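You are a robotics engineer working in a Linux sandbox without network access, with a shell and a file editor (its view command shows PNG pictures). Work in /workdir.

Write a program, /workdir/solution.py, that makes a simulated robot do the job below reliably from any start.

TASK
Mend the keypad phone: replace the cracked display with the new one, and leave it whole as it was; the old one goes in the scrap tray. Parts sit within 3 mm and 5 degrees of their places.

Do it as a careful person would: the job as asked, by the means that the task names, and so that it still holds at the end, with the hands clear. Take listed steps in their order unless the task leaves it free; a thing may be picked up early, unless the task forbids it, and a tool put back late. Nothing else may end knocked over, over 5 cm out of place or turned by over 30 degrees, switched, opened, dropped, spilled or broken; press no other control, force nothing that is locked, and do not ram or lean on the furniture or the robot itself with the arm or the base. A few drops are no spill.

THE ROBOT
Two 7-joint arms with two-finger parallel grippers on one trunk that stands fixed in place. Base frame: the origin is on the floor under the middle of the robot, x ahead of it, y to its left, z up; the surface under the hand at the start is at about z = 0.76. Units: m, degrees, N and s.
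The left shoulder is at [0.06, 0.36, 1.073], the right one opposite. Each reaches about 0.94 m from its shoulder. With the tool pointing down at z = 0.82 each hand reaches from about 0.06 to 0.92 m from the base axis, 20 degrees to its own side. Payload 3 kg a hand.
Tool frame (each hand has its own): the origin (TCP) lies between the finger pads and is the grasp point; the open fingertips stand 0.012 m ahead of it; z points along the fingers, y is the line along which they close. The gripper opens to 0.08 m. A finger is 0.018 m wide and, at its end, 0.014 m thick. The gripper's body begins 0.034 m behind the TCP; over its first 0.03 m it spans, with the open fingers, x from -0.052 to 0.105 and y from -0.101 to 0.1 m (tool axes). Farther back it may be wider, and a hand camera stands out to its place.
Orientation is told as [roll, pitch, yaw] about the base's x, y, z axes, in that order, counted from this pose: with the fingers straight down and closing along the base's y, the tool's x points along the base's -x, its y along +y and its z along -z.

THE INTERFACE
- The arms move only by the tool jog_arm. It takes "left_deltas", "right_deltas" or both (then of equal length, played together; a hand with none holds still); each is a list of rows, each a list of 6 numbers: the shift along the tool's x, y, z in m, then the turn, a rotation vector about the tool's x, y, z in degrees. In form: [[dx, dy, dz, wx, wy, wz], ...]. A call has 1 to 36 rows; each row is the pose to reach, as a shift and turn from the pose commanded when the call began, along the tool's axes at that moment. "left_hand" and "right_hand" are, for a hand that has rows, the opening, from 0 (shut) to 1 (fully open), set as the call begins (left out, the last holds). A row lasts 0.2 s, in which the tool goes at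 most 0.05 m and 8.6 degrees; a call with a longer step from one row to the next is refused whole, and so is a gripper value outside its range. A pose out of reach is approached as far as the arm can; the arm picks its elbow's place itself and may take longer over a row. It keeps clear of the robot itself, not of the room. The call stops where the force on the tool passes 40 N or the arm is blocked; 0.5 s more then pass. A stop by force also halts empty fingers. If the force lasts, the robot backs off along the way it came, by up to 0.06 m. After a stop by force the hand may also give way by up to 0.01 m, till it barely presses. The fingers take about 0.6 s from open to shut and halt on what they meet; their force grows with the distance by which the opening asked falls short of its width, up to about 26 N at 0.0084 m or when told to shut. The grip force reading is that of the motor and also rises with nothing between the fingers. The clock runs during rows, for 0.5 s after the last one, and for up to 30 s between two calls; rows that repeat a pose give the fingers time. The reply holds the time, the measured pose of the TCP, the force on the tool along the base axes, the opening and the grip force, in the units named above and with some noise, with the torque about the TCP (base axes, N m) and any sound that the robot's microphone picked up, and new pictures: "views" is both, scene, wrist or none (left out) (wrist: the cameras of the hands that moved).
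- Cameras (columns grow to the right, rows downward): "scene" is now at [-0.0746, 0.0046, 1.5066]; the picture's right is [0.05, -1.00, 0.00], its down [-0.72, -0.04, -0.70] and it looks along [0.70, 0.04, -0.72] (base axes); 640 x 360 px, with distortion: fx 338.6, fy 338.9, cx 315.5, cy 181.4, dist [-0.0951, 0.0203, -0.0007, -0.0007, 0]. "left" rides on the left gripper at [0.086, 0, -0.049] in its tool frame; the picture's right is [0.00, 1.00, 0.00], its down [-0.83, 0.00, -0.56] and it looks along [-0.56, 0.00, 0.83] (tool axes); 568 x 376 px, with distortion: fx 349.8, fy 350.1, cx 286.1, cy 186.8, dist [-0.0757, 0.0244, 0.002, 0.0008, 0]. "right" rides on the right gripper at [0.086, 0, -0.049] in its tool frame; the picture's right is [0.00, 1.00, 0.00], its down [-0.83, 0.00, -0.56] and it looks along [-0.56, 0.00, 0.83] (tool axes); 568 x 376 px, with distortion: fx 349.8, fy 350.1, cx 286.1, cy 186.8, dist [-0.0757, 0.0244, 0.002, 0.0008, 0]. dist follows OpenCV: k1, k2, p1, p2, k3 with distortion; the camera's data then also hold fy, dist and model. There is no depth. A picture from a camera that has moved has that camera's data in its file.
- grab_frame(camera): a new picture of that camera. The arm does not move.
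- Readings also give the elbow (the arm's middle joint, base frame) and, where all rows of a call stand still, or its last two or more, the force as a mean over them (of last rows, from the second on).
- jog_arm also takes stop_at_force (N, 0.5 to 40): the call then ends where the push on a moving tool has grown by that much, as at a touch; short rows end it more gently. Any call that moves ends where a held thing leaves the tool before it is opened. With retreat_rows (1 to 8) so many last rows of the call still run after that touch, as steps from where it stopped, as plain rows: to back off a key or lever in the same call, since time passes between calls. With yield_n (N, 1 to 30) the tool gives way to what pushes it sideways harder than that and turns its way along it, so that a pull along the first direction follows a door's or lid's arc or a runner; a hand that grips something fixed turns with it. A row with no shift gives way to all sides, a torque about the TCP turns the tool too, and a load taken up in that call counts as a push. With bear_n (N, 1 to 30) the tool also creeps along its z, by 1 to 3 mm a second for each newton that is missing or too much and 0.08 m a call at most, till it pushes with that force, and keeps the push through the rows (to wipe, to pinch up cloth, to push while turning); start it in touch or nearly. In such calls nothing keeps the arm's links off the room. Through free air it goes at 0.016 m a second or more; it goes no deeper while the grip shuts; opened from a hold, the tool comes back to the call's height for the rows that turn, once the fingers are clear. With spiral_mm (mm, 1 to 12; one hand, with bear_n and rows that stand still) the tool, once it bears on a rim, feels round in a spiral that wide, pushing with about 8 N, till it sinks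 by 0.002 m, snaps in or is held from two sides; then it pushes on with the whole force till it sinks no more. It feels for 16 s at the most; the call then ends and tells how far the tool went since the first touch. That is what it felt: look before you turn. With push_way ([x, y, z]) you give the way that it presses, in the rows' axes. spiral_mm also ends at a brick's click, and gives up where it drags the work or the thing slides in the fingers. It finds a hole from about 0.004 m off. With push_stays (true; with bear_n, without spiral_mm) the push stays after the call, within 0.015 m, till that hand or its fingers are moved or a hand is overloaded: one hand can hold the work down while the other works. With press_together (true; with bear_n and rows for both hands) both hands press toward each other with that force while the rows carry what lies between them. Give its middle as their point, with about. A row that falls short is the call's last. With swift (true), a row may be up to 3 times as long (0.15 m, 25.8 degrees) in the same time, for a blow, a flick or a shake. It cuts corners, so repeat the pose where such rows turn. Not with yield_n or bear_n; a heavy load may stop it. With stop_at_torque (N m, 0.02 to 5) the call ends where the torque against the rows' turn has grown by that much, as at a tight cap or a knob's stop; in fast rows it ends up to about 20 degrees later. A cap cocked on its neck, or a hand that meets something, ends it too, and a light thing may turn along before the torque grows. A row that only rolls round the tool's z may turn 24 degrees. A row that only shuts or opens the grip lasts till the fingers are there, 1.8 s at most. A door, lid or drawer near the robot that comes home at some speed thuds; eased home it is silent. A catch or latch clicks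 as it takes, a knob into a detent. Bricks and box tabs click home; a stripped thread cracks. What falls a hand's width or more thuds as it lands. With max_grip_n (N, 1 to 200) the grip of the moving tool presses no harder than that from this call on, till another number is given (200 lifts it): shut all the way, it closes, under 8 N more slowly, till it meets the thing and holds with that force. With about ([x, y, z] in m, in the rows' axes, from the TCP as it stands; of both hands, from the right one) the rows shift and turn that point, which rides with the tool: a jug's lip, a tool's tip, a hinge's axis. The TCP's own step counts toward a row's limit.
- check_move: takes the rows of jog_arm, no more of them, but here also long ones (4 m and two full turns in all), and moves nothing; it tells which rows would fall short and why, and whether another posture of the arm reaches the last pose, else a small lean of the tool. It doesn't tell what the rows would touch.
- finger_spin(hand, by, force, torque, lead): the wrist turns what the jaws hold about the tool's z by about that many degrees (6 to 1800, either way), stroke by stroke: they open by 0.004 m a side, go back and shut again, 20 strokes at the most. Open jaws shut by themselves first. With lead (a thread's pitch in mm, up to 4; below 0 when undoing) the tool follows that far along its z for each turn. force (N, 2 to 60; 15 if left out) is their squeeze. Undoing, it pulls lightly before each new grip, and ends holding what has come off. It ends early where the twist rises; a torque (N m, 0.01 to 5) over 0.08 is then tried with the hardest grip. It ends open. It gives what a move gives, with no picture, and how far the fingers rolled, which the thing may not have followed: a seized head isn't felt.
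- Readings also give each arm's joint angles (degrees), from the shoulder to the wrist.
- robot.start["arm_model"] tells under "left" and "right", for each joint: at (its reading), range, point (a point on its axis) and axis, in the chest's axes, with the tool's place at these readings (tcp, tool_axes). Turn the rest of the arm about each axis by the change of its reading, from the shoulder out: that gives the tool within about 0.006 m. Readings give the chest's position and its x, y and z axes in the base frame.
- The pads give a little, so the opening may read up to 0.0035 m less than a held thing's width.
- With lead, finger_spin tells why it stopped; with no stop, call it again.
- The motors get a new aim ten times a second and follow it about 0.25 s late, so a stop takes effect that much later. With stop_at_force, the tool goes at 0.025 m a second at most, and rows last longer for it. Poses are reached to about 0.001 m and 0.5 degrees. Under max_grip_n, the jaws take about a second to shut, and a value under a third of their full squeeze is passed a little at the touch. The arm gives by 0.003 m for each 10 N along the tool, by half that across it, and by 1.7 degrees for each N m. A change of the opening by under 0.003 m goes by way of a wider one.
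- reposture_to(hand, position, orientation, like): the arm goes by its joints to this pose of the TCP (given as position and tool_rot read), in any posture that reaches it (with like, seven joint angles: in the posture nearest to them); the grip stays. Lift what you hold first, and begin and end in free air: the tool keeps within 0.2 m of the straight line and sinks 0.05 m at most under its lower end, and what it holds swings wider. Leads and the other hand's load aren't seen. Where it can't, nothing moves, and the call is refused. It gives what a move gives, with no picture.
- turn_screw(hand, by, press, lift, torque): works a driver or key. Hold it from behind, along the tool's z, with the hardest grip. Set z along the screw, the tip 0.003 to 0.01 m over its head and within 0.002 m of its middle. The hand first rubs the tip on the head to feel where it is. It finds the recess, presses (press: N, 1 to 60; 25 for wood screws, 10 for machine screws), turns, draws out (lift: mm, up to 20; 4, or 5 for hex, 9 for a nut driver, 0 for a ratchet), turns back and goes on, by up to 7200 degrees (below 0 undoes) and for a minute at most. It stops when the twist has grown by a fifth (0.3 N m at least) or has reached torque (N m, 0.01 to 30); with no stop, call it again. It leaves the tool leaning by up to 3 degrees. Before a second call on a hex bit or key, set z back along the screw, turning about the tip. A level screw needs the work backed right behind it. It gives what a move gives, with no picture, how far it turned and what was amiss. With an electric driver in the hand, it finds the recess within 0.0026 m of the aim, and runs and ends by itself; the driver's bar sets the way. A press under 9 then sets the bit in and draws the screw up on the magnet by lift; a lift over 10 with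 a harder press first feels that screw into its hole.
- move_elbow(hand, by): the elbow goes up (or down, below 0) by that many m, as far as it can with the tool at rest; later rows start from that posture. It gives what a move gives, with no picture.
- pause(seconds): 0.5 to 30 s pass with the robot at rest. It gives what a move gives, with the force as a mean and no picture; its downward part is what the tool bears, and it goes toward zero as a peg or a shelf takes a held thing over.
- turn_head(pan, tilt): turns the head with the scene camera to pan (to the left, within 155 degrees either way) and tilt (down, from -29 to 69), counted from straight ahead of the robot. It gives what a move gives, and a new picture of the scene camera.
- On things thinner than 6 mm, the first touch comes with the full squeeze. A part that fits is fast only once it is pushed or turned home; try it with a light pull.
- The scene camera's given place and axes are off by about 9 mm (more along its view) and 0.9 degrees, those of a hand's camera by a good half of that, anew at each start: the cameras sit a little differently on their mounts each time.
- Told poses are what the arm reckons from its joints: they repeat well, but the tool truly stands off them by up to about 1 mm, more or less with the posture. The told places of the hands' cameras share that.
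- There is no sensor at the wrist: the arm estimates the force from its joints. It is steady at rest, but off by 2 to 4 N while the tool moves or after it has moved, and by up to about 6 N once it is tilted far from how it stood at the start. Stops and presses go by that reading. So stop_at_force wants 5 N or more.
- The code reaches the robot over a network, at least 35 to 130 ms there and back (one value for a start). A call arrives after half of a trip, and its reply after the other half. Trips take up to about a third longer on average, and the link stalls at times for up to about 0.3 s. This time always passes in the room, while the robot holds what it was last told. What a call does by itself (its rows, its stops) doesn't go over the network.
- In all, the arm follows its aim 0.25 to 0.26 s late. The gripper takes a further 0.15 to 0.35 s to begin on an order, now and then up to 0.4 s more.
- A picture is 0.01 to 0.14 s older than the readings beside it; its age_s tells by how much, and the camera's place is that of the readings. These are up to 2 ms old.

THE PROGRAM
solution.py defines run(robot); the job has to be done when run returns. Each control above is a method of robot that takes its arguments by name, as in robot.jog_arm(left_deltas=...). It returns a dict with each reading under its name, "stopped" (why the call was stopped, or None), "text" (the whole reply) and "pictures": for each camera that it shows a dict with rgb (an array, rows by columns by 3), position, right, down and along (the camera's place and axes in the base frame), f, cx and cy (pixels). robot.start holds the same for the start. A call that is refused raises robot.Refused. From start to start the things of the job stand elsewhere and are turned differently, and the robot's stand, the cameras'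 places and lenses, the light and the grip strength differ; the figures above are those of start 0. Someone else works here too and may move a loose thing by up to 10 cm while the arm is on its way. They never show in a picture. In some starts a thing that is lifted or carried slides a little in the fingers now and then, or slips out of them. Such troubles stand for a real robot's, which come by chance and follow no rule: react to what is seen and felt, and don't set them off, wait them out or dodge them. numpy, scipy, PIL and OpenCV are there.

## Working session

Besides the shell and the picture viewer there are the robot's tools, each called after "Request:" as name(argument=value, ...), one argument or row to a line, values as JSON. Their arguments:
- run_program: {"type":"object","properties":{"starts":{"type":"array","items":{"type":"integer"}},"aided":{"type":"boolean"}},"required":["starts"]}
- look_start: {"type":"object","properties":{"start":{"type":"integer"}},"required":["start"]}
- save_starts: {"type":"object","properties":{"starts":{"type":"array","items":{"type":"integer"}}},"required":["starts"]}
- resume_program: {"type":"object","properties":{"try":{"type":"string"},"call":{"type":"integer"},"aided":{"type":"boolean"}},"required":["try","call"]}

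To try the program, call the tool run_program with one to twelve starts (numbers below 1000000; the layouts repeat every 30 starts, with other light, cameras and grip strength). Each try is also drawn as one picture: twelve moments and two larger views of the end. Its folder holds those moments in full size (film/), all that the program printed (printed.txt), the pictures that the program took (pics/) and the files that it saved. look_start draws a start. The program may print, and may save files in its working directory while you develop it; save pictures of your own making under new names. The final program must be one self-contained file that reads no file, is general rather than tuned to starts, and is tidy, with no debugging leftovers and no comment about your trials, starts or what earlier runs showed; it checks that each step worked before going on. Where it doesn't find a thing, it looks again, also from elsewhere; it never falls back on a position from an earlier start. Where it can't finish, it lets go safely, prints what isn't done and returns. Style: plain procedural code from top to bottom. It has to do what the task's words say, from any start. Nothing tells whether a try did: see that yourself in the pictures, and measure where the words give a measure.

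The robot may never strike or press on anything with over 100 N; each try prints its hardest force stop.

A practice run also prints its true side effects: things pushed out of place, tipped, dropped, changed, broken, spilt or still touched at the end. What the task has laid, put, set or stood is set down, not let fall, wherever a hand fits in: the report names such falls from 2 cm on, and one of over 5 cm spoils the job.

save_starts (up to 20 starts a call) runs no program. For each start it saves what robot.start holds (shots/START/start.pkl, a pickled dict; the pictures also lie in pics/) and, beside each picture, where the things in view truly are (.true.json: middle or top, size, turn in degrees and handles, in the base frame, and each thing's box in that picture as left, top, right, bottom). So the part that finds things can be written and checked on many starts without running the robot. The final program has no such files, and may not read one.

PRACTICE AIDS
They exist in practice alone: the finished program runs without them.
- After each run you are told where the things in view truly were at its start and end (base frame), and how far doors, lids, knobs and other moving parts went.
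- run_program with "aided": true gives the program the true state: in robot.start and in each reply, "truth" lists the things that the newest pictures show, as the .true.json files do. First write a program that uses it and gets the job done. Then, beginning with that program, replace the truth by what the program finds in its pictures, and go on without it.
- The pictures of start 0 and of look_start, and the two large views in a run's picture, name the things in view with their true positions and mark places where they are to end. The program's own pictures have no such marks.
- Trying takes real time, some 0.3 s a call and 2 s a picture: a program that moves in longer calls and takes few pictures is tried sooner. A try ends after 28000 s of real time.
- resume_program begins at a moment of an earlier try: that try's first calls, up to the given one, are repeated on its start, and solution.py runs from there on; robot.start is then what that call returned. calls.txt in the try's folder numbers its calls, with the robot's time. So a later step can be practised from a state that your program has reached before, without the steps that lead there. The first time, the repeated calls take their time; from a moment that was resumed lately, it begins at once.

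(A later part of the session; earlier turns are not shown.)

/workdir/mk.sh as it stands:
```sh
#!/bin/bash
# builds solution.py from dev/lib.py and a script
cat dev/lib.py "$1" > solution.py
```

Request:
run_program(
  starts=[1],
  aided=true,
)

```text
start 1: the program ran to its end; ended at 29 s after 14 calls; force stops 0; side effects: none; picture: runs/004_start1/film.png
truly, at the start (base frame, m): new display middle [0.71, -0.017, 0.776], turned -76.0 degrees; steel bezel middle [0.812, 0.095, 0.794], turned -90.0 degrees; keypad middle [0.76, 0.095, 0.796], turned -90.0 degrees; phone chassis middle [0.79, 0.095, 0.786], turned -90.0 degrees; front shell middle [0.79, 0.095, 0.794], turned -90.0 degrees; torch bumper middle [0.851, 0.095, 0.795], turned -90.0 degrees; plain bumper middle [0.728, 0.095, 0.794], turned -90.0 degrees; cracked display middle [0.816, 0.095, 0.793], turned -90.0 degrees; scrap top [0.727, -0.185, 0.764], turned -81.0 degrees; scrap tray middle [0.727, -0.185, 0.77], turned -81.0 degrees; leaflet middle [0.832, 0.402, 0.862], turned -85.0 degrees; charging plug middle [0.773, -0.28, 0.763], turned -90.0 degrees; charging cable middle [0.741, -0.363, 0.763]; display rest middle [0.71, -0.017, 0.766], turned -76.0 degrees
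truly, at the end (base frame, m): new display middle [0.71, -0.017, 0.776], turned -76.0 degrees; steel bezel middle [0.812, 0.095, 0.794], turned -90.0 degrees; keypad middle [0.76, 0.095, 0.796], turned -90.0 degrees; phone chassis middle [0.79, 0.095, 0.786], turned -90.0 degrees; front shell middle [0.79, 0.095, 0.794], turned -90.0 degrees; torch bumper middle [0.851, 0.095, 0.795], turned -90.0 degrees; plain bumper middle [0.728, 0.095, 0.794], turned -90.0 degrees; cracked display middle [0.816, 0.095, 0.793], turned -90.0 degrees; scrap top [0.727, -0.185, 0.764], turned -81.0 degrees; display rest middle [0.71, -0.017, 0.766], turned -76.0 degrees; scrap tray middle [0.727, -0.185, 0.77], turned -81.0 degrees; spare battery middle [0.915, -0.01, 0.763], turned -90.0 degrees; spare battery middle [0.915, -0.075, 0.763], turned -90.0 degrees; spare battery middle [0.915, -0.14, 0.763], turned -90.0 degrees; charging plug middle [0.773, -0.28, 0.763], turned -90.0 degrees; phone with a flat battery middle [0.9, -0.21, 0.764], turned 90.0 degrees
-140.0]"]
t6.8 left aim [0.8306 0.3216 0.9848] at [0.831, 0.3214, 0.9847] [0.1, -18.9, 5.0] F [0.8, 0.0, 0.2] T [0.03, 0.11, -0.2] gap 0.0801 0.0 | None ["left joints allow a turn about the tool's z of: [240.0, -130.0]"]
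t8.8 left aim [0.7619 0.4762 0.9137] at [0.7621, 0.4763, 0.9139] [0.1, -18.9, 4.9] F [1.4, -1.1, -0.2] T [0.07, 0.13, 0.02] gap 0.0801 0.1 | None ["left joints allow a turn about the tool's z of: [240.0, -160.0]"]
t10.6 left aim [0.7759 0.3168 0.9137] at [0.7759, 0.3168, 0.9136] [0.1, -18.9, 5.0] F [-1.3, -0.2, -0.2] T [0.01, -0.31, -0.11] gap 0.0801 0.1 | None ["left joints allow a turn about the tool's z of: [250.0, -140.0]"]
t12.6 left aim [0.7133 0.4719 0.8505] at [0.713, 0.4722, 0.8504] [0.1, -18.9, 5.0] F [1.3, 2.0, 1.5] T [-0.16, 0.17, -0.04] gap 0.0801 0.0 | None ["left joints allow a turn about the tool's z of: [240.0, -160.0]"]
t14.4 left aim [0.7273 0.3125 0.8505] at [0.7277, 0.3122, 0.8508] [0.1, -18.9, 5.0] F [0.7, 1.2, 1.3] T [-0.18, 0.06, -0.05] gap 0.0801 0.0 | None ["left joints allow a turn about the tool's z of: [260.0, -150.0]"]
t16.5 left aim [0.6  0.25 1.05] at [0.5998, 0.2502, 1.0503] [0.1, 0.0, 0.0] F [-0.2, 0.8, -0.7] T [-0.05, -0.06, -0.02] gap 0.0801 0.1 | None ["left joints allow a turn about the tool's z of: [220.0, -100.0]"]
t18.4 left aim [0.815  0.095  0.9116] at [0.7579, 0.1351, 0.9488] [-0.1, 18.2, 0.0] F [0.0, 0.8, -2.4] T [0.04, 0.13, 0.04] gap 0.0801 0.0 | None ['left hand out of reach, approached as far as the arm can: row 6 (row 6: the arm is stretched; short by 0.005 m and 0.0 degrees)', "left joints allow a turn about the tool's z of: [230.0, -100.0]"]
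t20.4 left aim [0.7803 0.095  0.8864] at [0.726, 0.1367, 0.9198] [0.1, -6.9, 0.1] F [1.8, 0.6, 0.4] T [0.04, 0.01, -0.16] gap 0.0801 0.1 | None ["left joints allow a turn about the tool's z of: [250.0, -120.0]"]
t23.8 left aim [0.79   0.1047 0.8864] at [0.7357, 0.1461, 0.9202] [6.6, 0.0, -89.9] F [0.0, 0.2, -1.1] T [0.06, -0.03, -0.03] gap 0.0801 0.0 | None ["left joints allow a turn about the tool's z of: [160.0, -210.0]"]
t25.6 left aim [ 0.71   -0.0073  0.8674] at [0.6582, 0.034, 0.892] [6.7, 0.0, -89.9] F [1.0, -0.5, 1.5] T [0.04, 0.24, 0.03] gap 0.0801 0.1 | None ["left joints allow a turn about the tool's z of: [180.0, -210.0]"]
t29.0 left aim [ 0.7003 -0.017   0.8674] at [0.6494, 0.0244, 0.8911] [0.2, -6.7, 0.1] F [-1.0, -0.3, -0.5] T [0.01, -0.13, -0.01] gap 0.0801 0.0 | None ["left joints allow a turn about the tool's z of: [270.0, -120.0]"]
```

```bash
cd /workdir; ls runs/004_start1 runs/004_start1/pics; cat runs/004_start1/calls.txt | cut -c1-200; head -c 1500 runs/004_start1/printed.txt
```

```text
runs/004_start1:
calls.txt
film
film.png
pics
printed.txt
solution.py

runs/004_start1/pics:
000_left.json
000_left.png
000_right.json
000_right.png
000_scene.json
000_scene.png
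002_left.json
002_left.png
003_left.json
003_left.png
004_left.json
004_left.png
006_left.json
006_left.png
007_left.json
007_left.png
008_left.json
008_left.png
010_left.json
010_left.png
012_left.json
012_left.png
014_left.json
014_left.png
015_left.json
015_left.png
017_left.json
017_left.png
018_left.json
018_left.png
1 1.2 s jog_arm
2 2.8 s jog_arm
3 5.0 s jog_arm
4 6.8 s jog_arm
5 8.8 s jog_arm
6 10.6 s jog_arm
7 12.6 s jog_arm
8 14.4 s jog_arm
9 16.5 s jog_arm
10 18.4 s jog_arm
11 20.4 s jog_arm
12 23.8 s jog_arm
13 25.6 s jog_arm
14 29.0 s jog_arm
[{'name': 'new display', 'centre': [0.71, -0.017, 0.776], 'size': [0.04, 0.052, 0.005], 'yaw': -76.0, 'tilt': 0, 'foot_top_z': [0.773, 0.778]}, {'name': 'steel bezel', 'centre': [0.812, 0.095, 0.794], 'size': [0.044, 0.064, 0.004], 'yaw': -90.0, 'tilt': 0, 'foot_top_z': [0.792, 0.797]}, {'name': 'keypad', 'centre': [0.76, 0.095, 0.796], 'size': [0.044, 0.053, 0.01], 'yaw': -90.0, 'tilt': 0, 'foot_top_z': [0.791, 0.801]}, {'name': 'phone chassis', 'centre': [0.79, 0.095, 0.786], 'size': [0.054, 0.13, 0.012], 'yaw': -90.0, 'tilt': 0, 'foot_top_z': [0.78, 0.792]}, {'name': 'front shell', 'centre': [0.79, 0.095, 0.794], 'size': [0.054, 0.13, 0.01], 'yaw': -90.0, 'tilt': 0, 'foot_top_z': [0.789, 0.8]}, {'name': 'torch bumper', 'centre': [0.851, 0.095, 0.795], 'size': [0.059, 0.014, 0.02], 'yaw': -90.0, 'tilt': 0, 'foot_top_z': [0.785, 0.805]}, {'name': 'plain bumper', 'centre': [0.728, 0.095, 0.794], 'size': [0.059, 0.011, 0.017], 'yaw': -90.0, 'tilt': 0, 'foot_top_z': [0.785, 0.802]}, {'name': 'cracked display', 'centre': [0.816, 0.095, 0.793], 'size': [0.04, 0.052, 0.005], 'yaw': -90.0, 'tilt': 0, 'foot_top_z': [0.791, 0.796]}, {'name': 'scrap', 'top': [0.727, -0.185, 0.764], 'size': [0.104, 0.094], 'yaw': -81.0}, {'name':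 'scrap tray', 'centre': [0.727, -0.185, 0.77], 'size': [0.11, 0.1, 0.02], 'yaw': -81.0, 'tilt': 0, 'foot_top_z': [0.76, 0.78]}, {'name': 'leaflet', 'centre': [0.832, 0.402, 0.862], 'size': [0.32, 0.158, 0.205], 'yaw': -85.0, 'tilt': 0, 'foot_top_z': [0.76, 0.9
```

```bash
cd /workdir; cat > mont.py <<'E'
#!/usr/bin/env python3
import sys
from PIL import Image
# mont.py out cols scale [r] files...
out=sys.argv[1]; cols=int(sys.argv[2]); sc=float(sys.argv[3]); fs=sys.argv[4:]
rot=False
if fs[0]=='r': rot=True; fs=fs[1:]
ims=[]
for f in fs:
    crop=None
    if '@' in f: f,c=f.split('@'); crop=tuple(map(int,c.split(',')))
    im=Image.open(f).convert('RGB')
    if crop: im=im.crop(crop)
    if rot: im=im.rotate(180)
    ims.append(im.resize((int(im.width*sc),int(im.height*sc)),Image.BICUBIC))
w=max(i.width for i in ims);h=max(i.height for i in ims)
W=Image.new('RGB',(w*cols,h*((len(ims)+cols-1)//cols)))
for i,im in enumerate(ims): W.paste(im,(w*(i%cols),h*(i//cols)))
W.save(out)
E
chmod +x mont.py; P=runs/004_start1/pics; ./mont.py m1.png 1 2.5 r $P/002_left.png; ./mont.py m2.png 2 1.6 r $P/00{3,4,6,7,8}_left.png $P/010_left.png
```

```text
(no output)
```

View /workdir/m1.png

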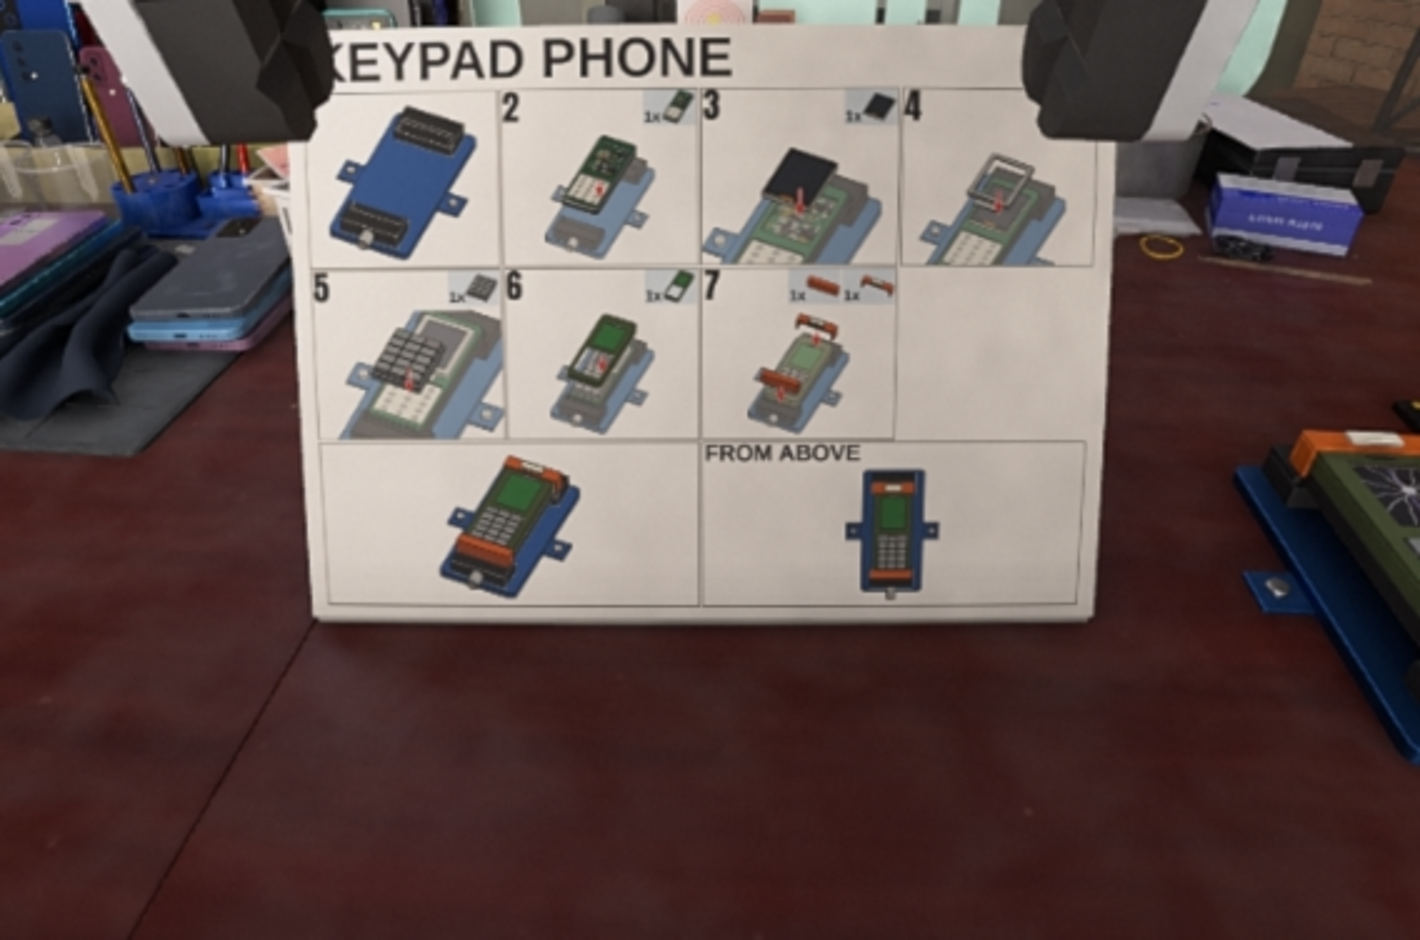

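View /workdir/m2.png

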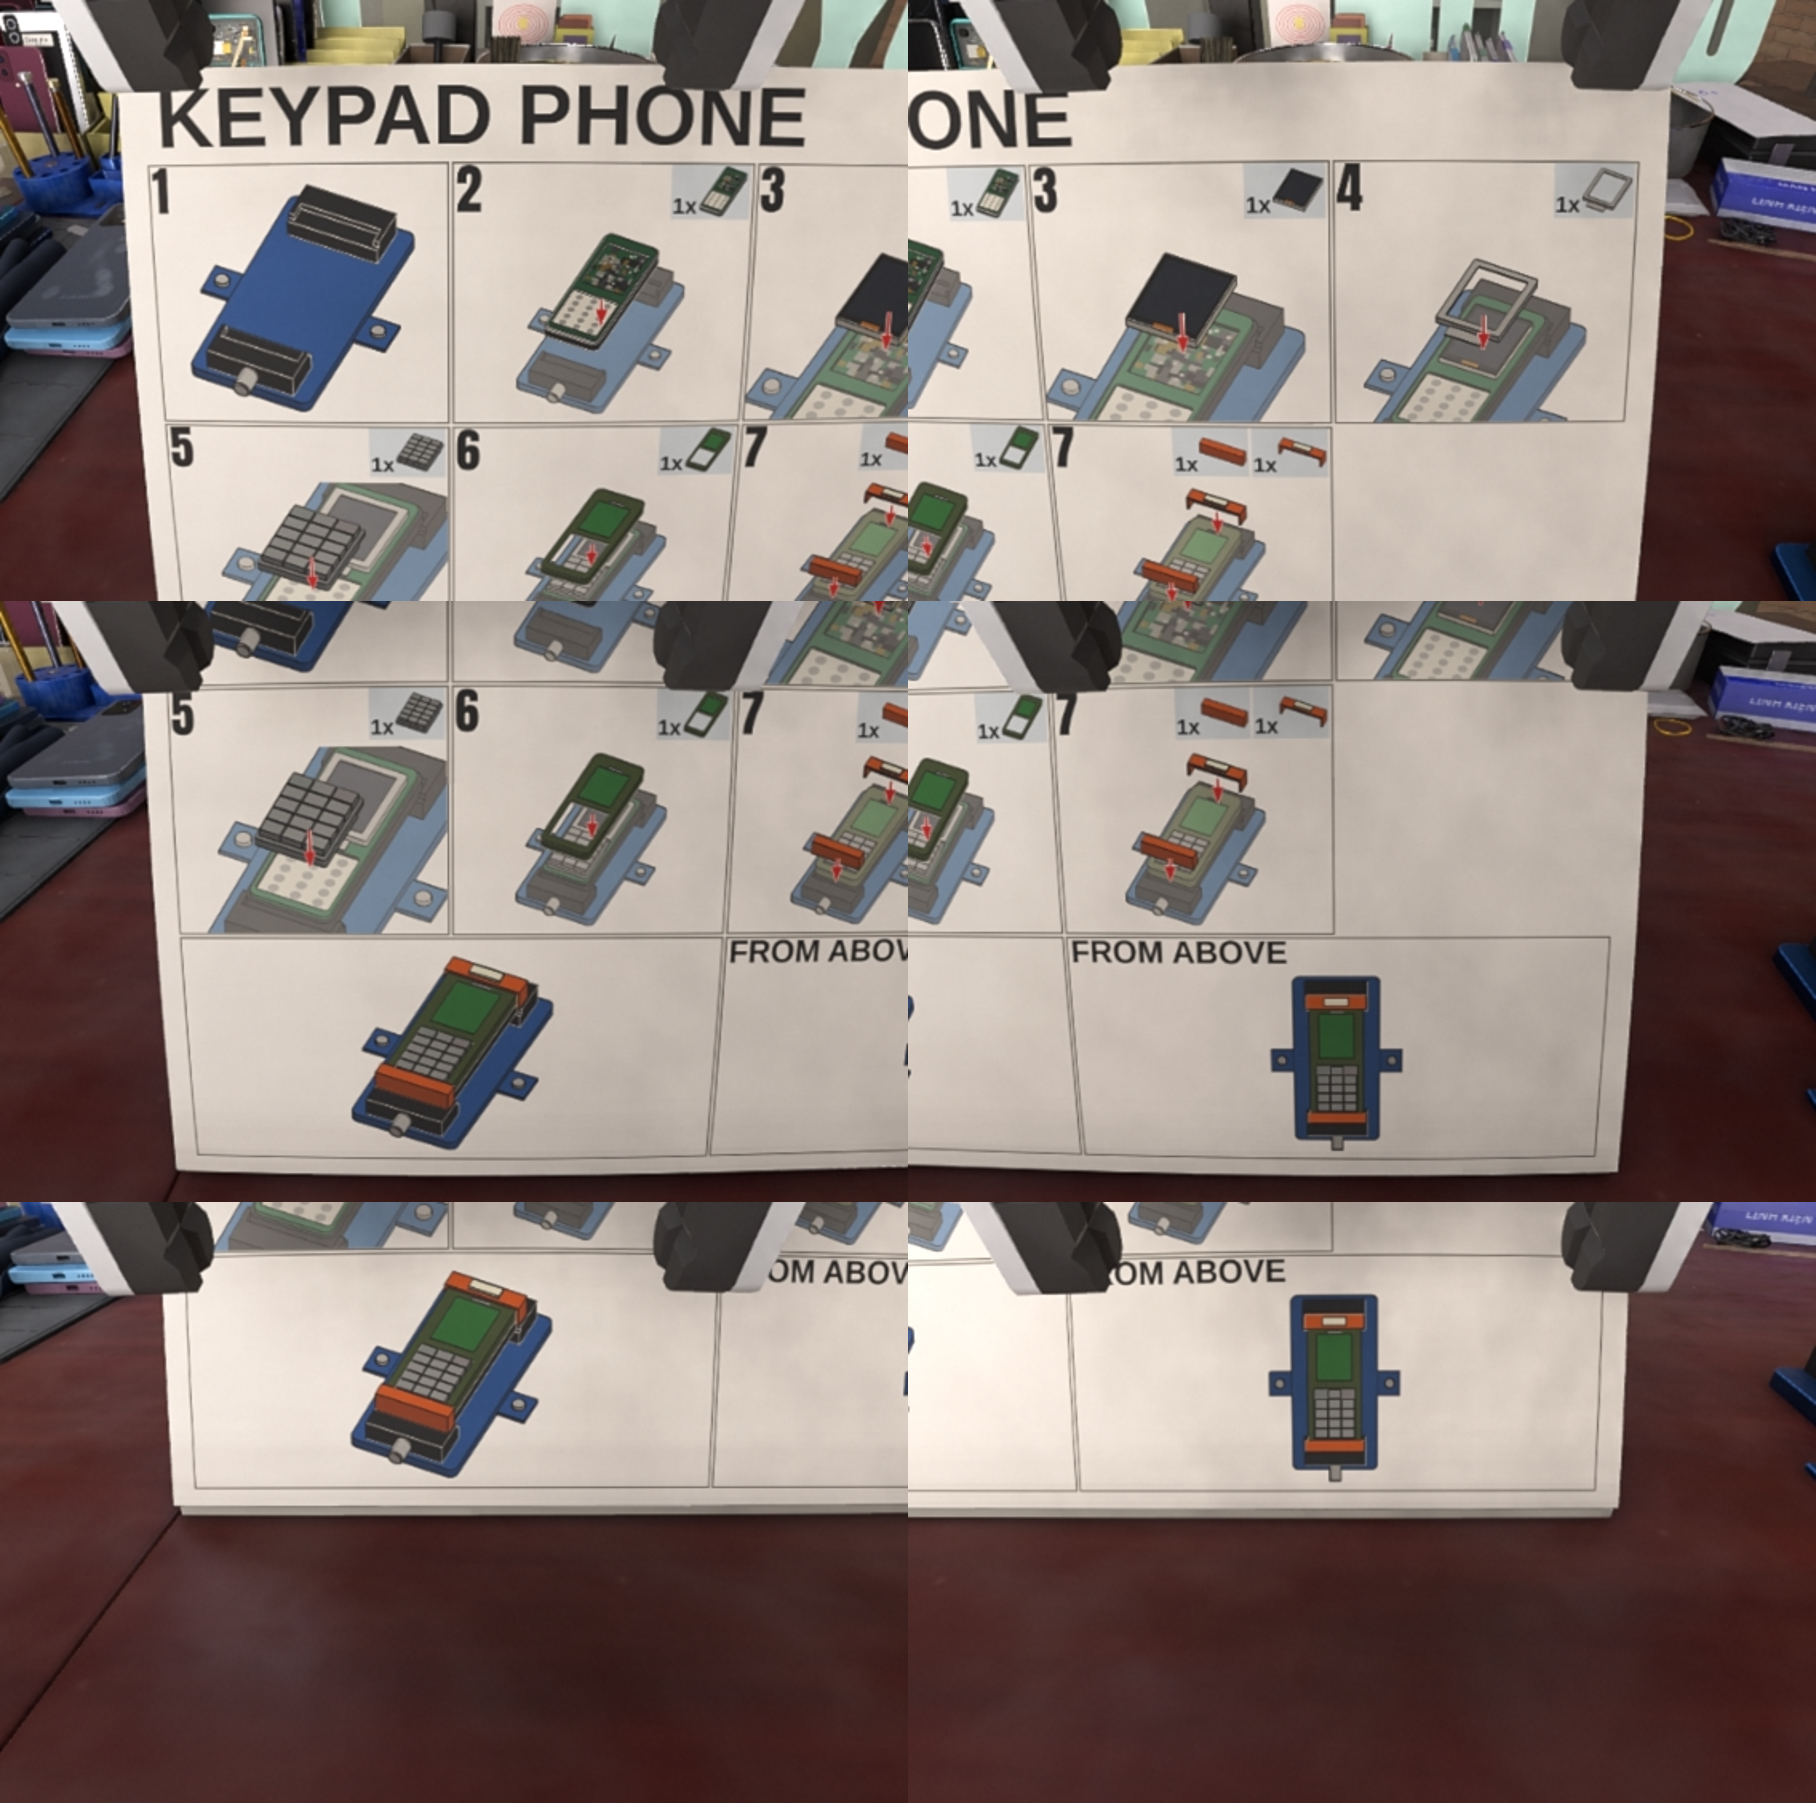

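```bash
cd /workdir; P=runs/004_start1/pics; ./mont.py m2.png 2 1.6 r $P/0{12,14,15,17,18}_left.png
```

```text
(no output)
```

View /workdir/m2.png

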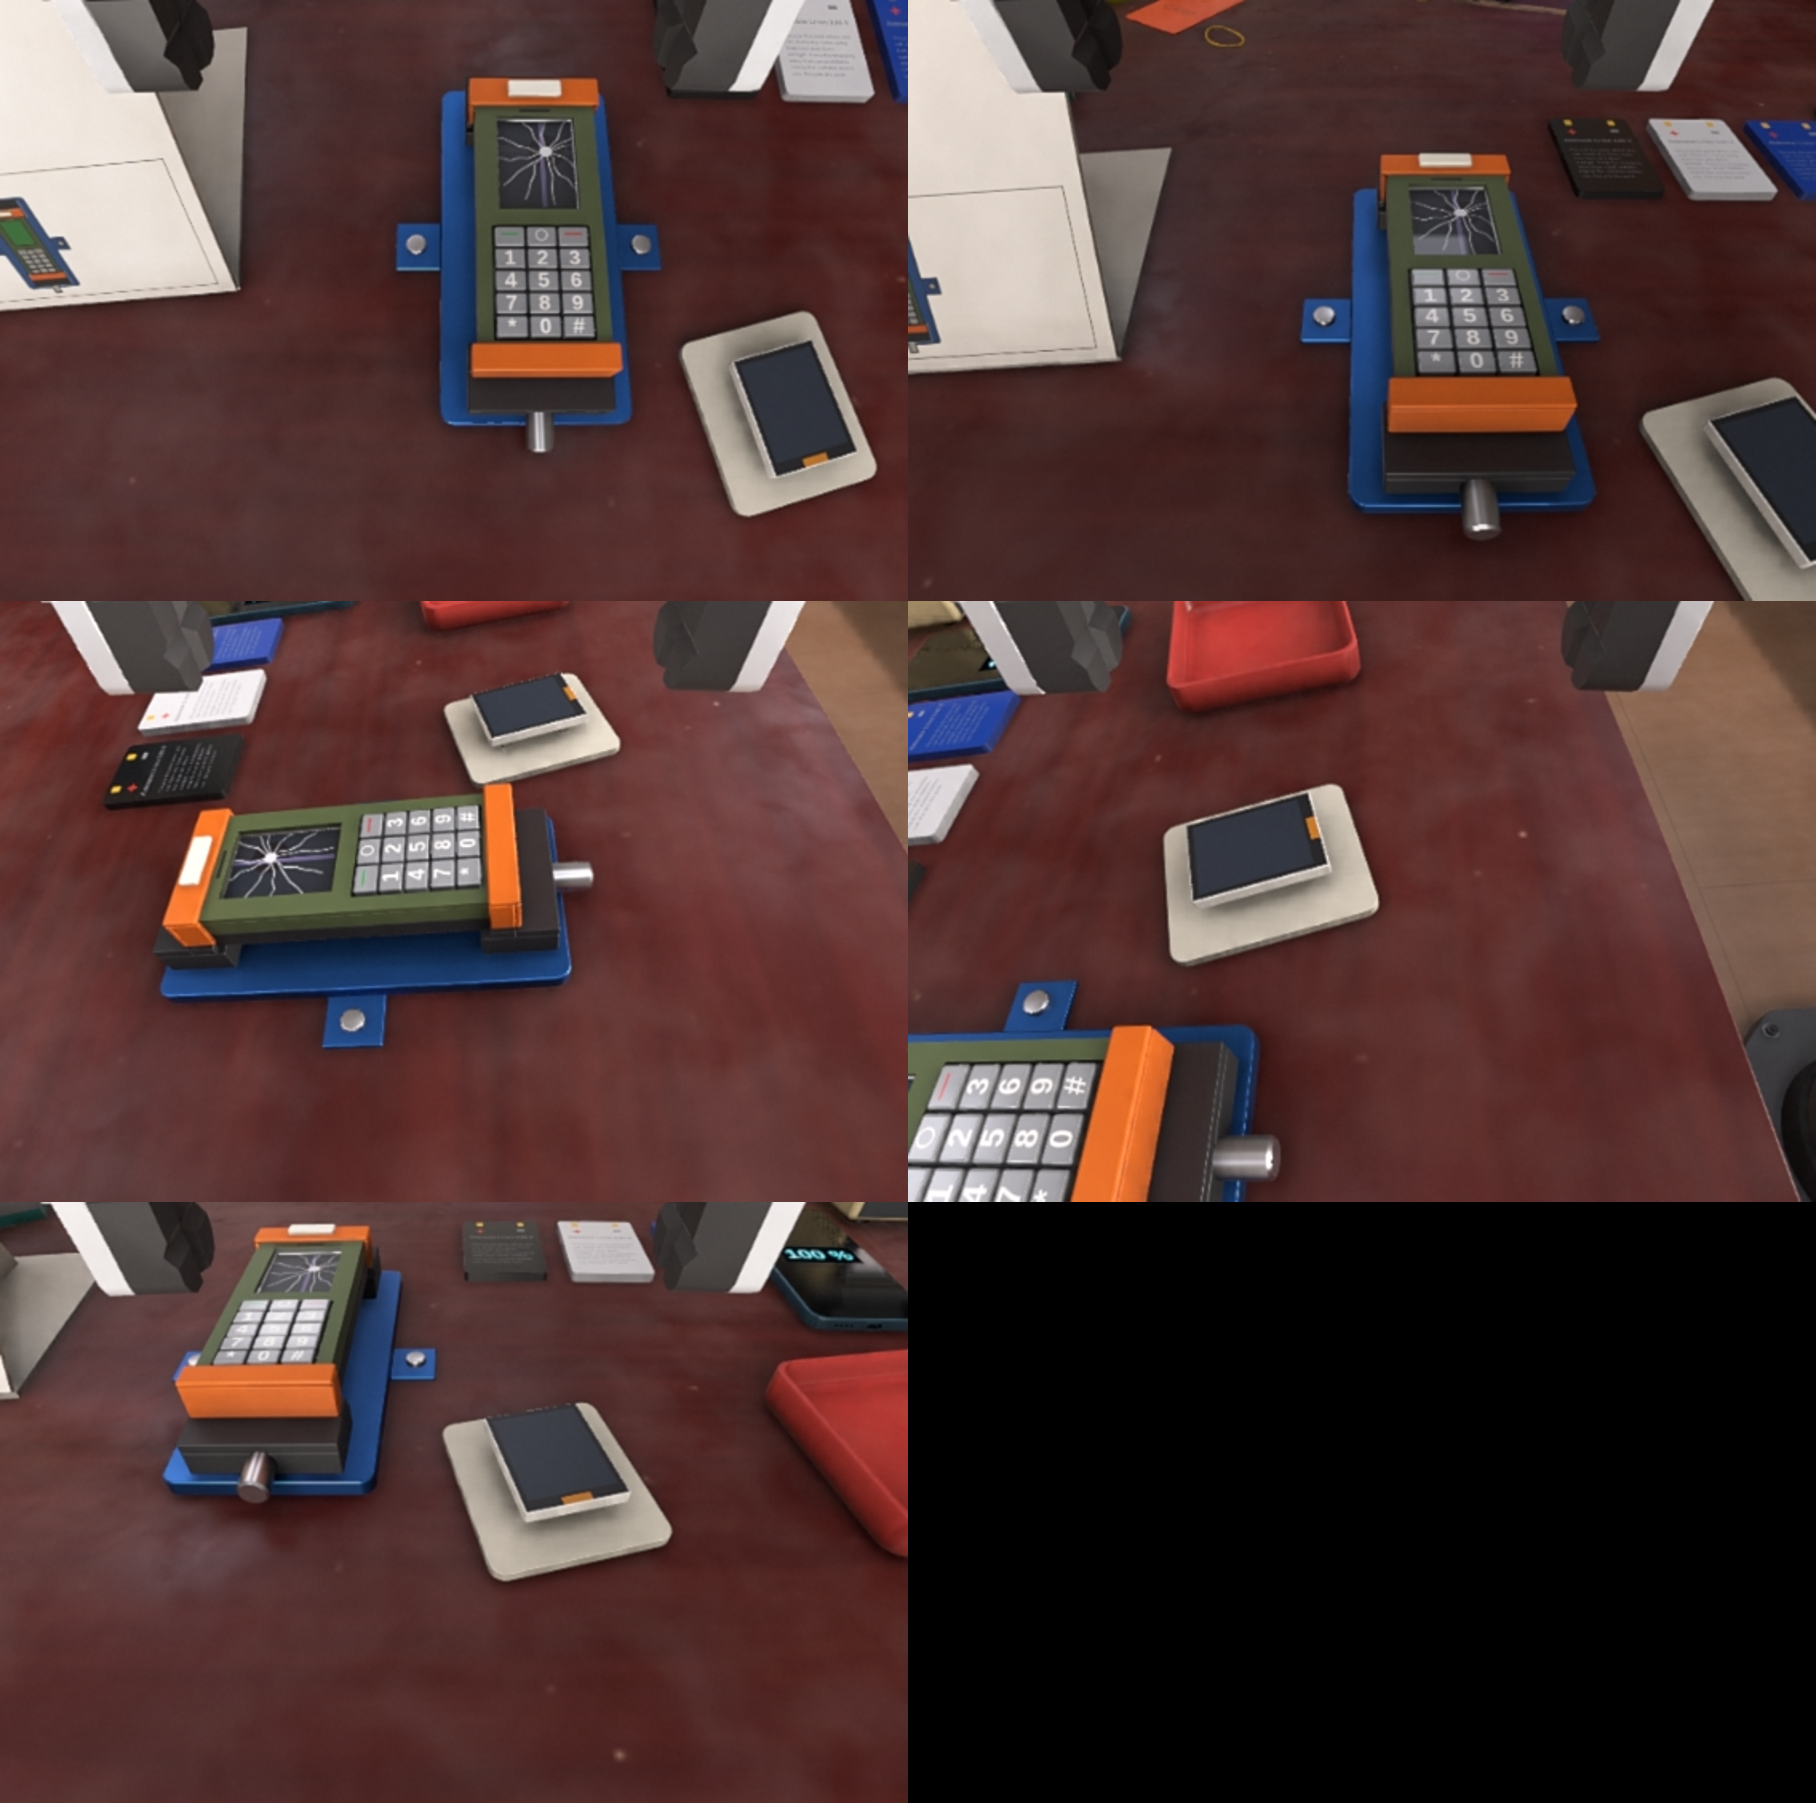

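```bash
cd /workdir; cat > dev/lib.py <<'E'
import numpy as np, cv2
from scipy.spatial.transform import Rotation as Rot
R0=np.diag([-1.,1,-1])
CAM=np.array([0.086,0,-0.049]); CAMDIR=np.array([-0.563,0,0.826])
def rpy(r=0,p=0,y=0): return Rot.from_euler('xyz',[r,p,y],degrees=True).as_matrix()@R0
class S: pass
G=S()
def init(robot):
    G.robot=robot; G.last=robot.start; G.T={}
    note(robot.start)
def note(r):
    G.last=r
    for t in r.get('truth') or []: G.T[t['name']]=t
def meas(h): return np.array(G.last[h+'_position'],float),rpy(*G.last[h+'_tool_rot'])
def rows_to(h,p,R,step=0.04,ang=7.5,hold=0):
    p0,Ra=meas(h)
    d=Ra.T@(np.array(p)-p0); w=Rot.from_matrix(Ra.T@R).as_rotvec(degrees=True)
    n=max(1,int(np.ceil(max(np.linalg.norm(d)/step,np.linalg.norm(w)/ang))))
    return [list(map(float,np.r_[d,w]*(i+1)/n)) for i in range(n)]+[list(map(float,np.r_[d,w]))]*hold
def jog(h,rows,grip=None,views='none',tag='',aim=None,**kw):
    a={h+'_deltas':rows}
    if grip is not None: a[h+'_hand']=float(grip)
    if views!='none': a['views']=views
    note(G.robot.jog_arm(**a,**kw)); show(h,aim,tag)
    return G.last
def move(h,p,R=None,step=0.04,ang=7.5,hold=0,grip=None,views='none',tag='',**kw):
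    p=np.array(p,float)
    if R is None: R=meas(h)[1]
    for _ in range(4):
        rows=rows_to(h,p,R,step,ang,hold)
        r=jog(h,rows[:36],grip,views if len(rows)<=36 else 'none',tag,p,**kw)
        if r['stopped'] or len(rows)<=36: break
    return r
def rel(h,d,n=1,hold=0,**kw):
    d=meas(h)[1].T@np.array(d,float)
    return jog(h,[list(map(float,np.r_[d*(i+1)/n,0,0,0])) for i in range(n)]+[list(map(float,np.r_[d,0,0,0]))]*hold,**kw)
def grip(h,g,**kw): return jog(h,[[0]*6],grip=g,**kw)
def show(h,p=None,tag=''):
    r=G.last
    extra=[l for l in r['text'].split('\n') if l and not l.startswith(('left_','right_','chest','head','time_s','pictures','left joints','right joints'))]
    print(f"{tag} t{r['time_s']}",'' if p is None else np.round(p,4),'at',r[h+'_position'],r[h+'_tool_rot'],'F',r[h+'_wrist_force'],'T',r[h+'_wrist_torque'],'gap',r[h+'_finger_gap'],r[h+'_grasp_force'],r['stopped'] or '',extra or '')
def look(h,target,dist,R,**kw):
    p=np.array(target)-R@CAMDIR*dist-R@CAM
    return move(h,p,R,hold=2,views='wrist',**kw)
def tr(*names):
    for n in names:
        t=G.T.get(n)
        if t: print('   TRUE',n,t['centre'],t['yaw'],t['tilt'],t['foot_top_z'])
E
cat > dev/e2.py <<'E'
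def run(robot):
    init(robot); h='left'
    px,py,_=G.T['phone chassis']['centre']
    move('right',[0.45,-0.35,1.05])
    R=rpy()
    move(h,[px-0.062,py,0.84],R,hold=2,views='wrist',grip=0.9)
    move(h,[px-0.062,py,0.802],R,step=0.01,hold=2,views='wrist')
    grip(h,0,views='wrist')
    for i in range(8):
        rel(h,[0,0,0.0015],hold=2)
    rel(h,[0,0,0.02],n=4,hold=2,views='wrist')
    tr('plain bumper','phone chassis','front shell')
E
./mk.sh dev/e2.py
```

```text
(no output)
```

Request:
run_program(
  starts=[0],
  aided=true,
)

```text
start 0: the program ran to its end; ended at 19 s after 13 calls; force stops 0; side effects: wp foot is still touched; picture: runs/005_start0/film.png
truly, at the start (base frame, m): new display middle [0.592, 0.028, 0.776], turned -123.0 degrees; steel bezel middle [0.712, 0.145, 0.794], turned -90.0 degrees; keypad middle [0.66, 0.145, 0.796], turned -90.0 degrees; phone chassis middle [0.69, 0.145, 0.786], turned -90.0 degrees; front shell middle [0.69, 0.145, 0.794], turned -90.0 degrees; torch bumper middle [0.751, 0.145, 0.795], turned -90.0 degrees; plain bumper middle [0.628, 0.145, 0.794], turned -90.0 degrees; cracked display middle [0.716, 0.145, 0.793], turned -90.0 degrees; scrap top [0.578, -0.143, 0.764], turned -77.0 degrees; scrap tray middle [0.578, -0.143, 0.77], turned -77.0 degrees; display rest middle [0.592, 0.028, 0.766], turned -123.0 degrees; charging plug middle [0.673, -0.23, 0.763], turned -90.0 degrees; charging cable middle [0.641, -0.313, 0.763]; phone with a flat battery middle [0.8, -0.16, 0.764], turned 90.0 degrees; spare battery middle [0.815, -0.09, 0.763], turned -90.0 degrees; spare battery middle [0.815, -0.025, 0.763], turned -90.0 degrees
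truly, at the end (base frame, m): new display middle [0.592, 0.028, 0.776], turned -123.0 degrees; steel bezel middle [0.712, 0.145, 0.794], turned -90.0 degrees; keypad middle [0.66, 0.145, 0.796], turned -90.0 degrees; phone chassis middle [0.69, 0.145, 0.786], turned -90.0 degrees; front shell middle [0.69, 0.145, 0.794], turned -90.0 degrees; plain bumper middle [0.628, 0.145, 0.825], turned -90.0 degrees; cracked display middle [0.716, 0.145, 0.793], turned -90.0 degrees; scrap top [0.578, -0.143, 0.764], turned -77.0 degrees; display rest middle [0.592, 0.028, 0.766], turned -123.0 degrees; spare battery middle [0.815, 0.04, 0.763], turned -90.0 degrees; spare battery middle [0.815, -0.025, 0.763], turned -90.0 degrees; scrap tray middle [0.578, -0.143, 0.77], turned -77.0 degrees; spare battery middle [0.815, -0.09, 0.763], turned -90.0 degrees; charging cable middle [0.641, -0.313, 0.763]; phone with a flat battery middle [0.8, -0.16, 0.764], turned 90.0 degrees; charging plug middle [0.673, -0.23, 0.763], turned -90.0 degrees
 t1.9 [ 0.45 -0.35  1.05] at [0.4503, -0.3493, 1.0495] [0.2, -0.1, 0.1] F [-0.2, 0.1, -1.0] T [-0.02, 0.01, -0.08] gap 0.08 0.1  
 t4.7 [0.628 0.145 0.84 ] at [0.6276, 0.145, 0.8401] [0.0, 0.2, 0.0] F [-1.7, -0.8, -0.1] T [0.24, -0.05, 0.05] gap 0.072 0.0  
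 t6.5 [0.628 0.145 0.802] at [0.6279, 0.145, 0.8025] [0.0, -0.3, 0.0] F [-2.4, -0.1, 0.3] T [-0.02, -0.15, -0.01] gap 0.072 0.0  
 t8.1  at [0.6279, 0.145, 0.8025] [0.0, -0.3, 0.0] F [-1.7, 0.2, 0.1] T [-0.01, -0.06, 0.0] gap 0.0586 26.3  
 t9.2  at [0.6279, 0.145, 0.8026] [0.0, -0.3, 0.0] F [-1.2, 0.0, -2.2] T [-0.04, -0.06, 0.01] gap 0.0586 25.5  
 t10.4  at [0.628, 0.1451, 0.8053] [0.0, -0.3, 0.0] F [-0.6, 0.4, -0.7] T [-0.28, -0.1, -0.02] gap 0.0586 26.2  ['heard: pop']
 t11.5  at [0.6279, 0.145, 0.8059] [0.0, -0.3, 0.0] F [0.3, 0.9, -0.2] T [-0.16, 0.1, 0.09] gap 0.0586 25.7  
 t12.7  at [0.6279, 0.1451, 0.8084] [0.0, -0.3, 0.0] F [-0.8, 0.2, -2.1] T [-0.01, 0.03, 0.1] gap 0.0586 25.9  
 t13.8  at [0.628, 0.1452, 0.8093] [0.0, -0.3, 0.0] F [-1.3, -0.9, -1.6] T [0.13, -0.05, 0.07] gap 0.0586 25.2  
 t14.9  at [0.628, 0.1451, 0.8113] [0.0, -0.3, 0.0] F [-0.9, -0.1, -2.3] T [-0.07, -0.01, -0.07] gap 0.0586 25.2  
 t16.1  at [0.6278, 0.1452, 0.8121] [0.0, -0.3, 0.0] F [-1.4, 0.2, -1.2] T [0.01, -0.16, 0.0] gap 0.0586 26.1  
 t17.2  at [0.6281, 0.145, 0.814] [0.0, -0.3, 0.0] F [-0.7, 1.8, -0.4] T [-0.13, 0.01, -0.12] gap 0.0586 25.9  
 t19.0  at [0.6277, 0.145, 0.8343] [0.0, -0.3, 0.0] F [-0.5, 0.6, -1.5] T [-0.1, -0.05, 0.06] gap 0.0586 25.5  
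   TRUE plain bumper [0.628, 0.145, 0.825] -90.0 0 [0.817, 0.834]
   TRUE phone chassis [0.69, 0.145, 0.786] -90.0 0 [0.78, 0.792]
   TRUE front shell [0.69, 0.145, 0.794] -90.0 0 [0.789, 0.8]
```

```bash
cd /workdir; cat > dev/e3.py <<'E'
PARTS=[('plain bumper',-0.062,0.790,0.785,0.059,(-0.17,0.00)),
('torch bumper',0.061,0.790,0.785,0.059,(-0.14,0.09)),
('front shell',0.0,0.7905,0.789,0.054,(-0.11,0.18)),
('keypad',-0.030,0.7928,0.791,0.044,(-0.06,0.10)),
('steel bezel',0.026,0.7928,0.792,0.044,(0.03,0.10)),
('cracked display',0.026,0.7928,0.791,0.040,(-0.14,0.27))]
def run(robot):
    init(robot); h='left'
    px,py,_=G.T['phone chassis']['centre']
    move('right',[0.45,-0.35,1.05])
    R=rpy()
    for name,dx,tip,foot,w,(ox,oy) in PARTS:
        print('=====',name)
        g=(w+0.012)/0.08
        move(h,[px+dx,py,0.85],R,hold=2,views='wrist',grip=g)
        move(h,[px+dx,py,tip+0.012],R,step=0.015,hold=2,stop_at_force=8)
        move(h,[px+dx,py,tip+0.012],R,hold=1,views='wrist')
        grip(h,0,views='wrist')
        for i in range(4):
            rel(h,[0,0,0.0015],hold=2)
        move(h,[px+dx,py,0.85],R,step=0.01,hold=2,views='wrist')
        tr(name,'phone chassis')
        move(h,[px+ox,py+oy,0.85],R)
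        z=0.76+tip+0.012-foot
        move(h,[px+ox,py+oy,z+0.005],R,step=0.02,hold=1)
        move(h,[px+ox,py+oy,z-0.004],R,step=0.002,hold=2,stop_at_force=5)
        grip(h,g,views='wrist')
        move(h,[px+ox,py+oy,0.83],R,step=0.02,hold=2,views='wrist')
        tr(name)
    move(h,[px,py,0.85],R,hold=2,views='wrist',grip=1)
    move(h,[px+0.05,py,0.83],R,hold=2,views='wrist')
    look(h,[px+0.02,py,0.79],0.14,rpy(0,0,-90))
E
./mk.sh dev/e3.py
```

```text
(no output)
```

Request:
run_program(
  starts=[0],
  aided=true,
)

```text
start 0: the program ran to its end; ended at 139 s after 88 calls; force stops 0; side effects: none; picture: runs/006_start0/film.png
truly, at the start (base frame, m): new display middle [0.592, 0.028, 0.776], turned -123.0 degrees; steel bezel middle [0.712, 0.145, 0.794], turned -90.0 degrees; keypad middle [0.66, 0.145, 0.796], turned -90.0 degrees; phone chassis middle [0.69, 0.145, 0.786], turned -90.0 degrees; front shell middle [0.69, 0.145, 0.794], turned -90.0 degrees; torch bumper middle [0.751, 0.145, 0.795], turned -90.0 degrees; plain bumper middle [0.628, 0.145, 0.794], turned -90.0 degrees; cracked display middle [0.716, 0.145, 0.793], turned -90.0 degrees; scrap top [0.578, -0.143, 0.764], turned -77.0 degrees; scrap tray middle [0.578, -0.143, 0.77], turned -77.0 degrees; display rest middle [0.592, 0.028, 0.766], turned -123.0 degrees; charging plug middle [0.673, -0.23, 0.763], turned -90.0 degrees; charging cable middle [0.641, -0.313, 0.763]; phone with a flat battery middle [0.8, -0.16, 0.764], turned 90.0 degrees; spare battery middle [0.815, -0.09, 0.763], turned -90.0 degrees; spare battery middle [0.815, -0.025, 0.763], turned -90.0 degrees
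truly, at the end (base frame, m): new display middle [0.592, 0.028, 0.776], turned -123.0 degrees; steel bezel middle [0.715, 0.245, 0.762], turned -91.0 degrees; keypad middle [0.63, 0.245, 0.765], turned -90.0 degrees; phone chassis middle [0.69, 0.145, 0.786], turned -90.0 degrees; front shell middle [0.58, 0.325, 0.765], turned -90.0 degrees; torch bumper middle [0.55, 0.235, 0.77], turned -90.0 degrees; plain bumper middle [0.52, 0.145, 0.768], turned -90.0 degrees; cracked display middle [0.55, 0.415, 0.763], turned -90.0 degrees; scrap top [0.578, -0.143, 0.764], turned -77.0 degrees; spare battery middle [0.815, 0.04, 0.763], turned -90.0 degrees; display rest middle [0.592, 0.028, 0.766], turned -123.0 degrees; spare battery middle [0.815, -0.025, 0.763], turned -90.0 degrees; spare battery middle [0.815, -0.09, 0.763], turned -90.0 degrees; scrap tray middle [0.578, -0.143, 0.77], turned -77.0 degrees; phone with a flat battery middle [0.8, -0.16, 0.764], turned 90.0 degrees; charging cable middle [0.641, -0.313, 0.763]
3, 0.8049] [0.1, 0.0, -0.1] F [-2.1, -2.0, 2.1] T [0.14, -0.16, 0.03] gap 0.052 0.1  
 t115.3 [0.716  0.145  0.8048] at [0.7161, 0.1444, 0.805] [0.1, 0.0, -0.1] F [-1.7, 1.0, -0.1] T [-0.26, -0.26, -0.11] gap 0.052 0.0  
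 t116.9  at [0.7161, 0.1446, 0.8048] [0.1, 0.0, -0.1] F [-2.3, 1.8, -0.1] T [-0.32, -0.16, -0.04] gap 0.0388 26.1  
 t118.1  at [0.7164, 0.1447, 0.8062] [0.1, 0.0, -0.1] F [-3.1, 0.1, -0.3] T [0.12, -0.14, -0.07] gap 0.0388 25.8  
 t119.2  at [0.7163, 0.1447, 0.8075] [0.1, 0.0, -0.1] F [-4.0, -0.3, -1.7] T [0.09, -0.3, 0.0] gap 0.0388 25.9  
 t120.4  at [0.7165, 0.1446, 0.8096] [0.1, 0.0, -0.1] F [-1.8, -0.6, -2.1] T [0.02, -0.18, 0.0] gap 0.0388 25.9  
 t121.5  at [0.7163, 0.1446, 0.8105] [0.1, 0.0, -0.1] F [-0.8, 0.3, -2.4] T [-0.16, 0.01, -0.09] gap 0.0388 25.8  
 t123.2 [0.716 0.145 0.85 ] at [0.7155, 0.1448, 0.85] [0.1, 0.0, -0.1] F [-0.1, -0.6, 0.0] T [-0.12, 0.07, 0.11] gap 0.0388 25.9  
   TRUE cracked display [0.715, 0.145, 0.839] -90.0 0 [0.836, 0.841]
   TRUE phone chassis [0.69, 0.145, 0.786] -90.0 0 [0.78, 0.792]
 t125.5 [0.55  0.415 0.85 ] at [0.549, 0.4149, 0.8493] [-0.1, 0.1, 0.3] F [-1.2, -0.2, -2.4] T [-0.08, 0.05, 0.02] gap 0.0388 26.6  
 t127.0 [0.55   0.415  0.7788] at [0.5504, 0.415, 0.7791] [-0.3, 0.1, -0.2] F [-3.1, 0.7, -0.9] T [-0.1, -0.11, -0.06] gap 0.0388 25.9  
 t128.6 [0.55   0.415  0.7698] at [0.5508, 0.4146, 0.7744] [0.1, -0.2, -0.2] F [-4.1, 0.3, -0.9] T [-0.17, -0.22, -0.12] gap 0.0388 25.8 stopped in row 5 (left hand): the force on the tool changed by as much as was asked; the commanded pose now lies on the row's line, as far along as the tool got ["stopped in row 5 (left hand): the force on the tool changed by as much as was asked; the commanded pose now lies on the row's line, as far along as the tool got"]
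 t130.2  at [0.5507, 0.4147, 0.7743] [0.1, -0.2, -0.2] F [-3.3, 0.5, -0.5] T [-0.09, -0.25, -0.12] gap 0.052 0.0  
 t131.8 [0.55  0.415 0.83 ] at [0.5495, 0.4148, 0.8299] [0.1, 0.1, 0.3] F [-3.1, 1.2, -0.1] T [-0.26, -0.4, -0.17] gap 0.052 0.0  
   TRUE cracked display [0.55, 0.415, 0.763] -90.0 0 [0.76, 0.765]
 t134.3 [0.69  0.145 0.85 ] at [0.69, 0.1449, 0.8506] [-0.2, -0.2, 0.0] F [-1.6, 0.2, -1.7] T [-0.1, -0.16, -0.01] gap 0.08 0.1  
 t135.7 [0.74  0.145 0.83 ] at [0.7393, 0.1455, 0.8297] [-0.1, 0.1, 0.0] F [-1.9, 0.6, -1.4] T [-0.29, -0.17, 0.01] gap 0.08 0.0  
 t139.2 [0.71   0.1378 0.8566] at [0.7105, 0.1376, 0.8569] [0.2, 0.3, -89.9] F [-3.7, -0.3, -0.4] T [0.05, -0.36, 0.0] gap 0.08 0.1
```

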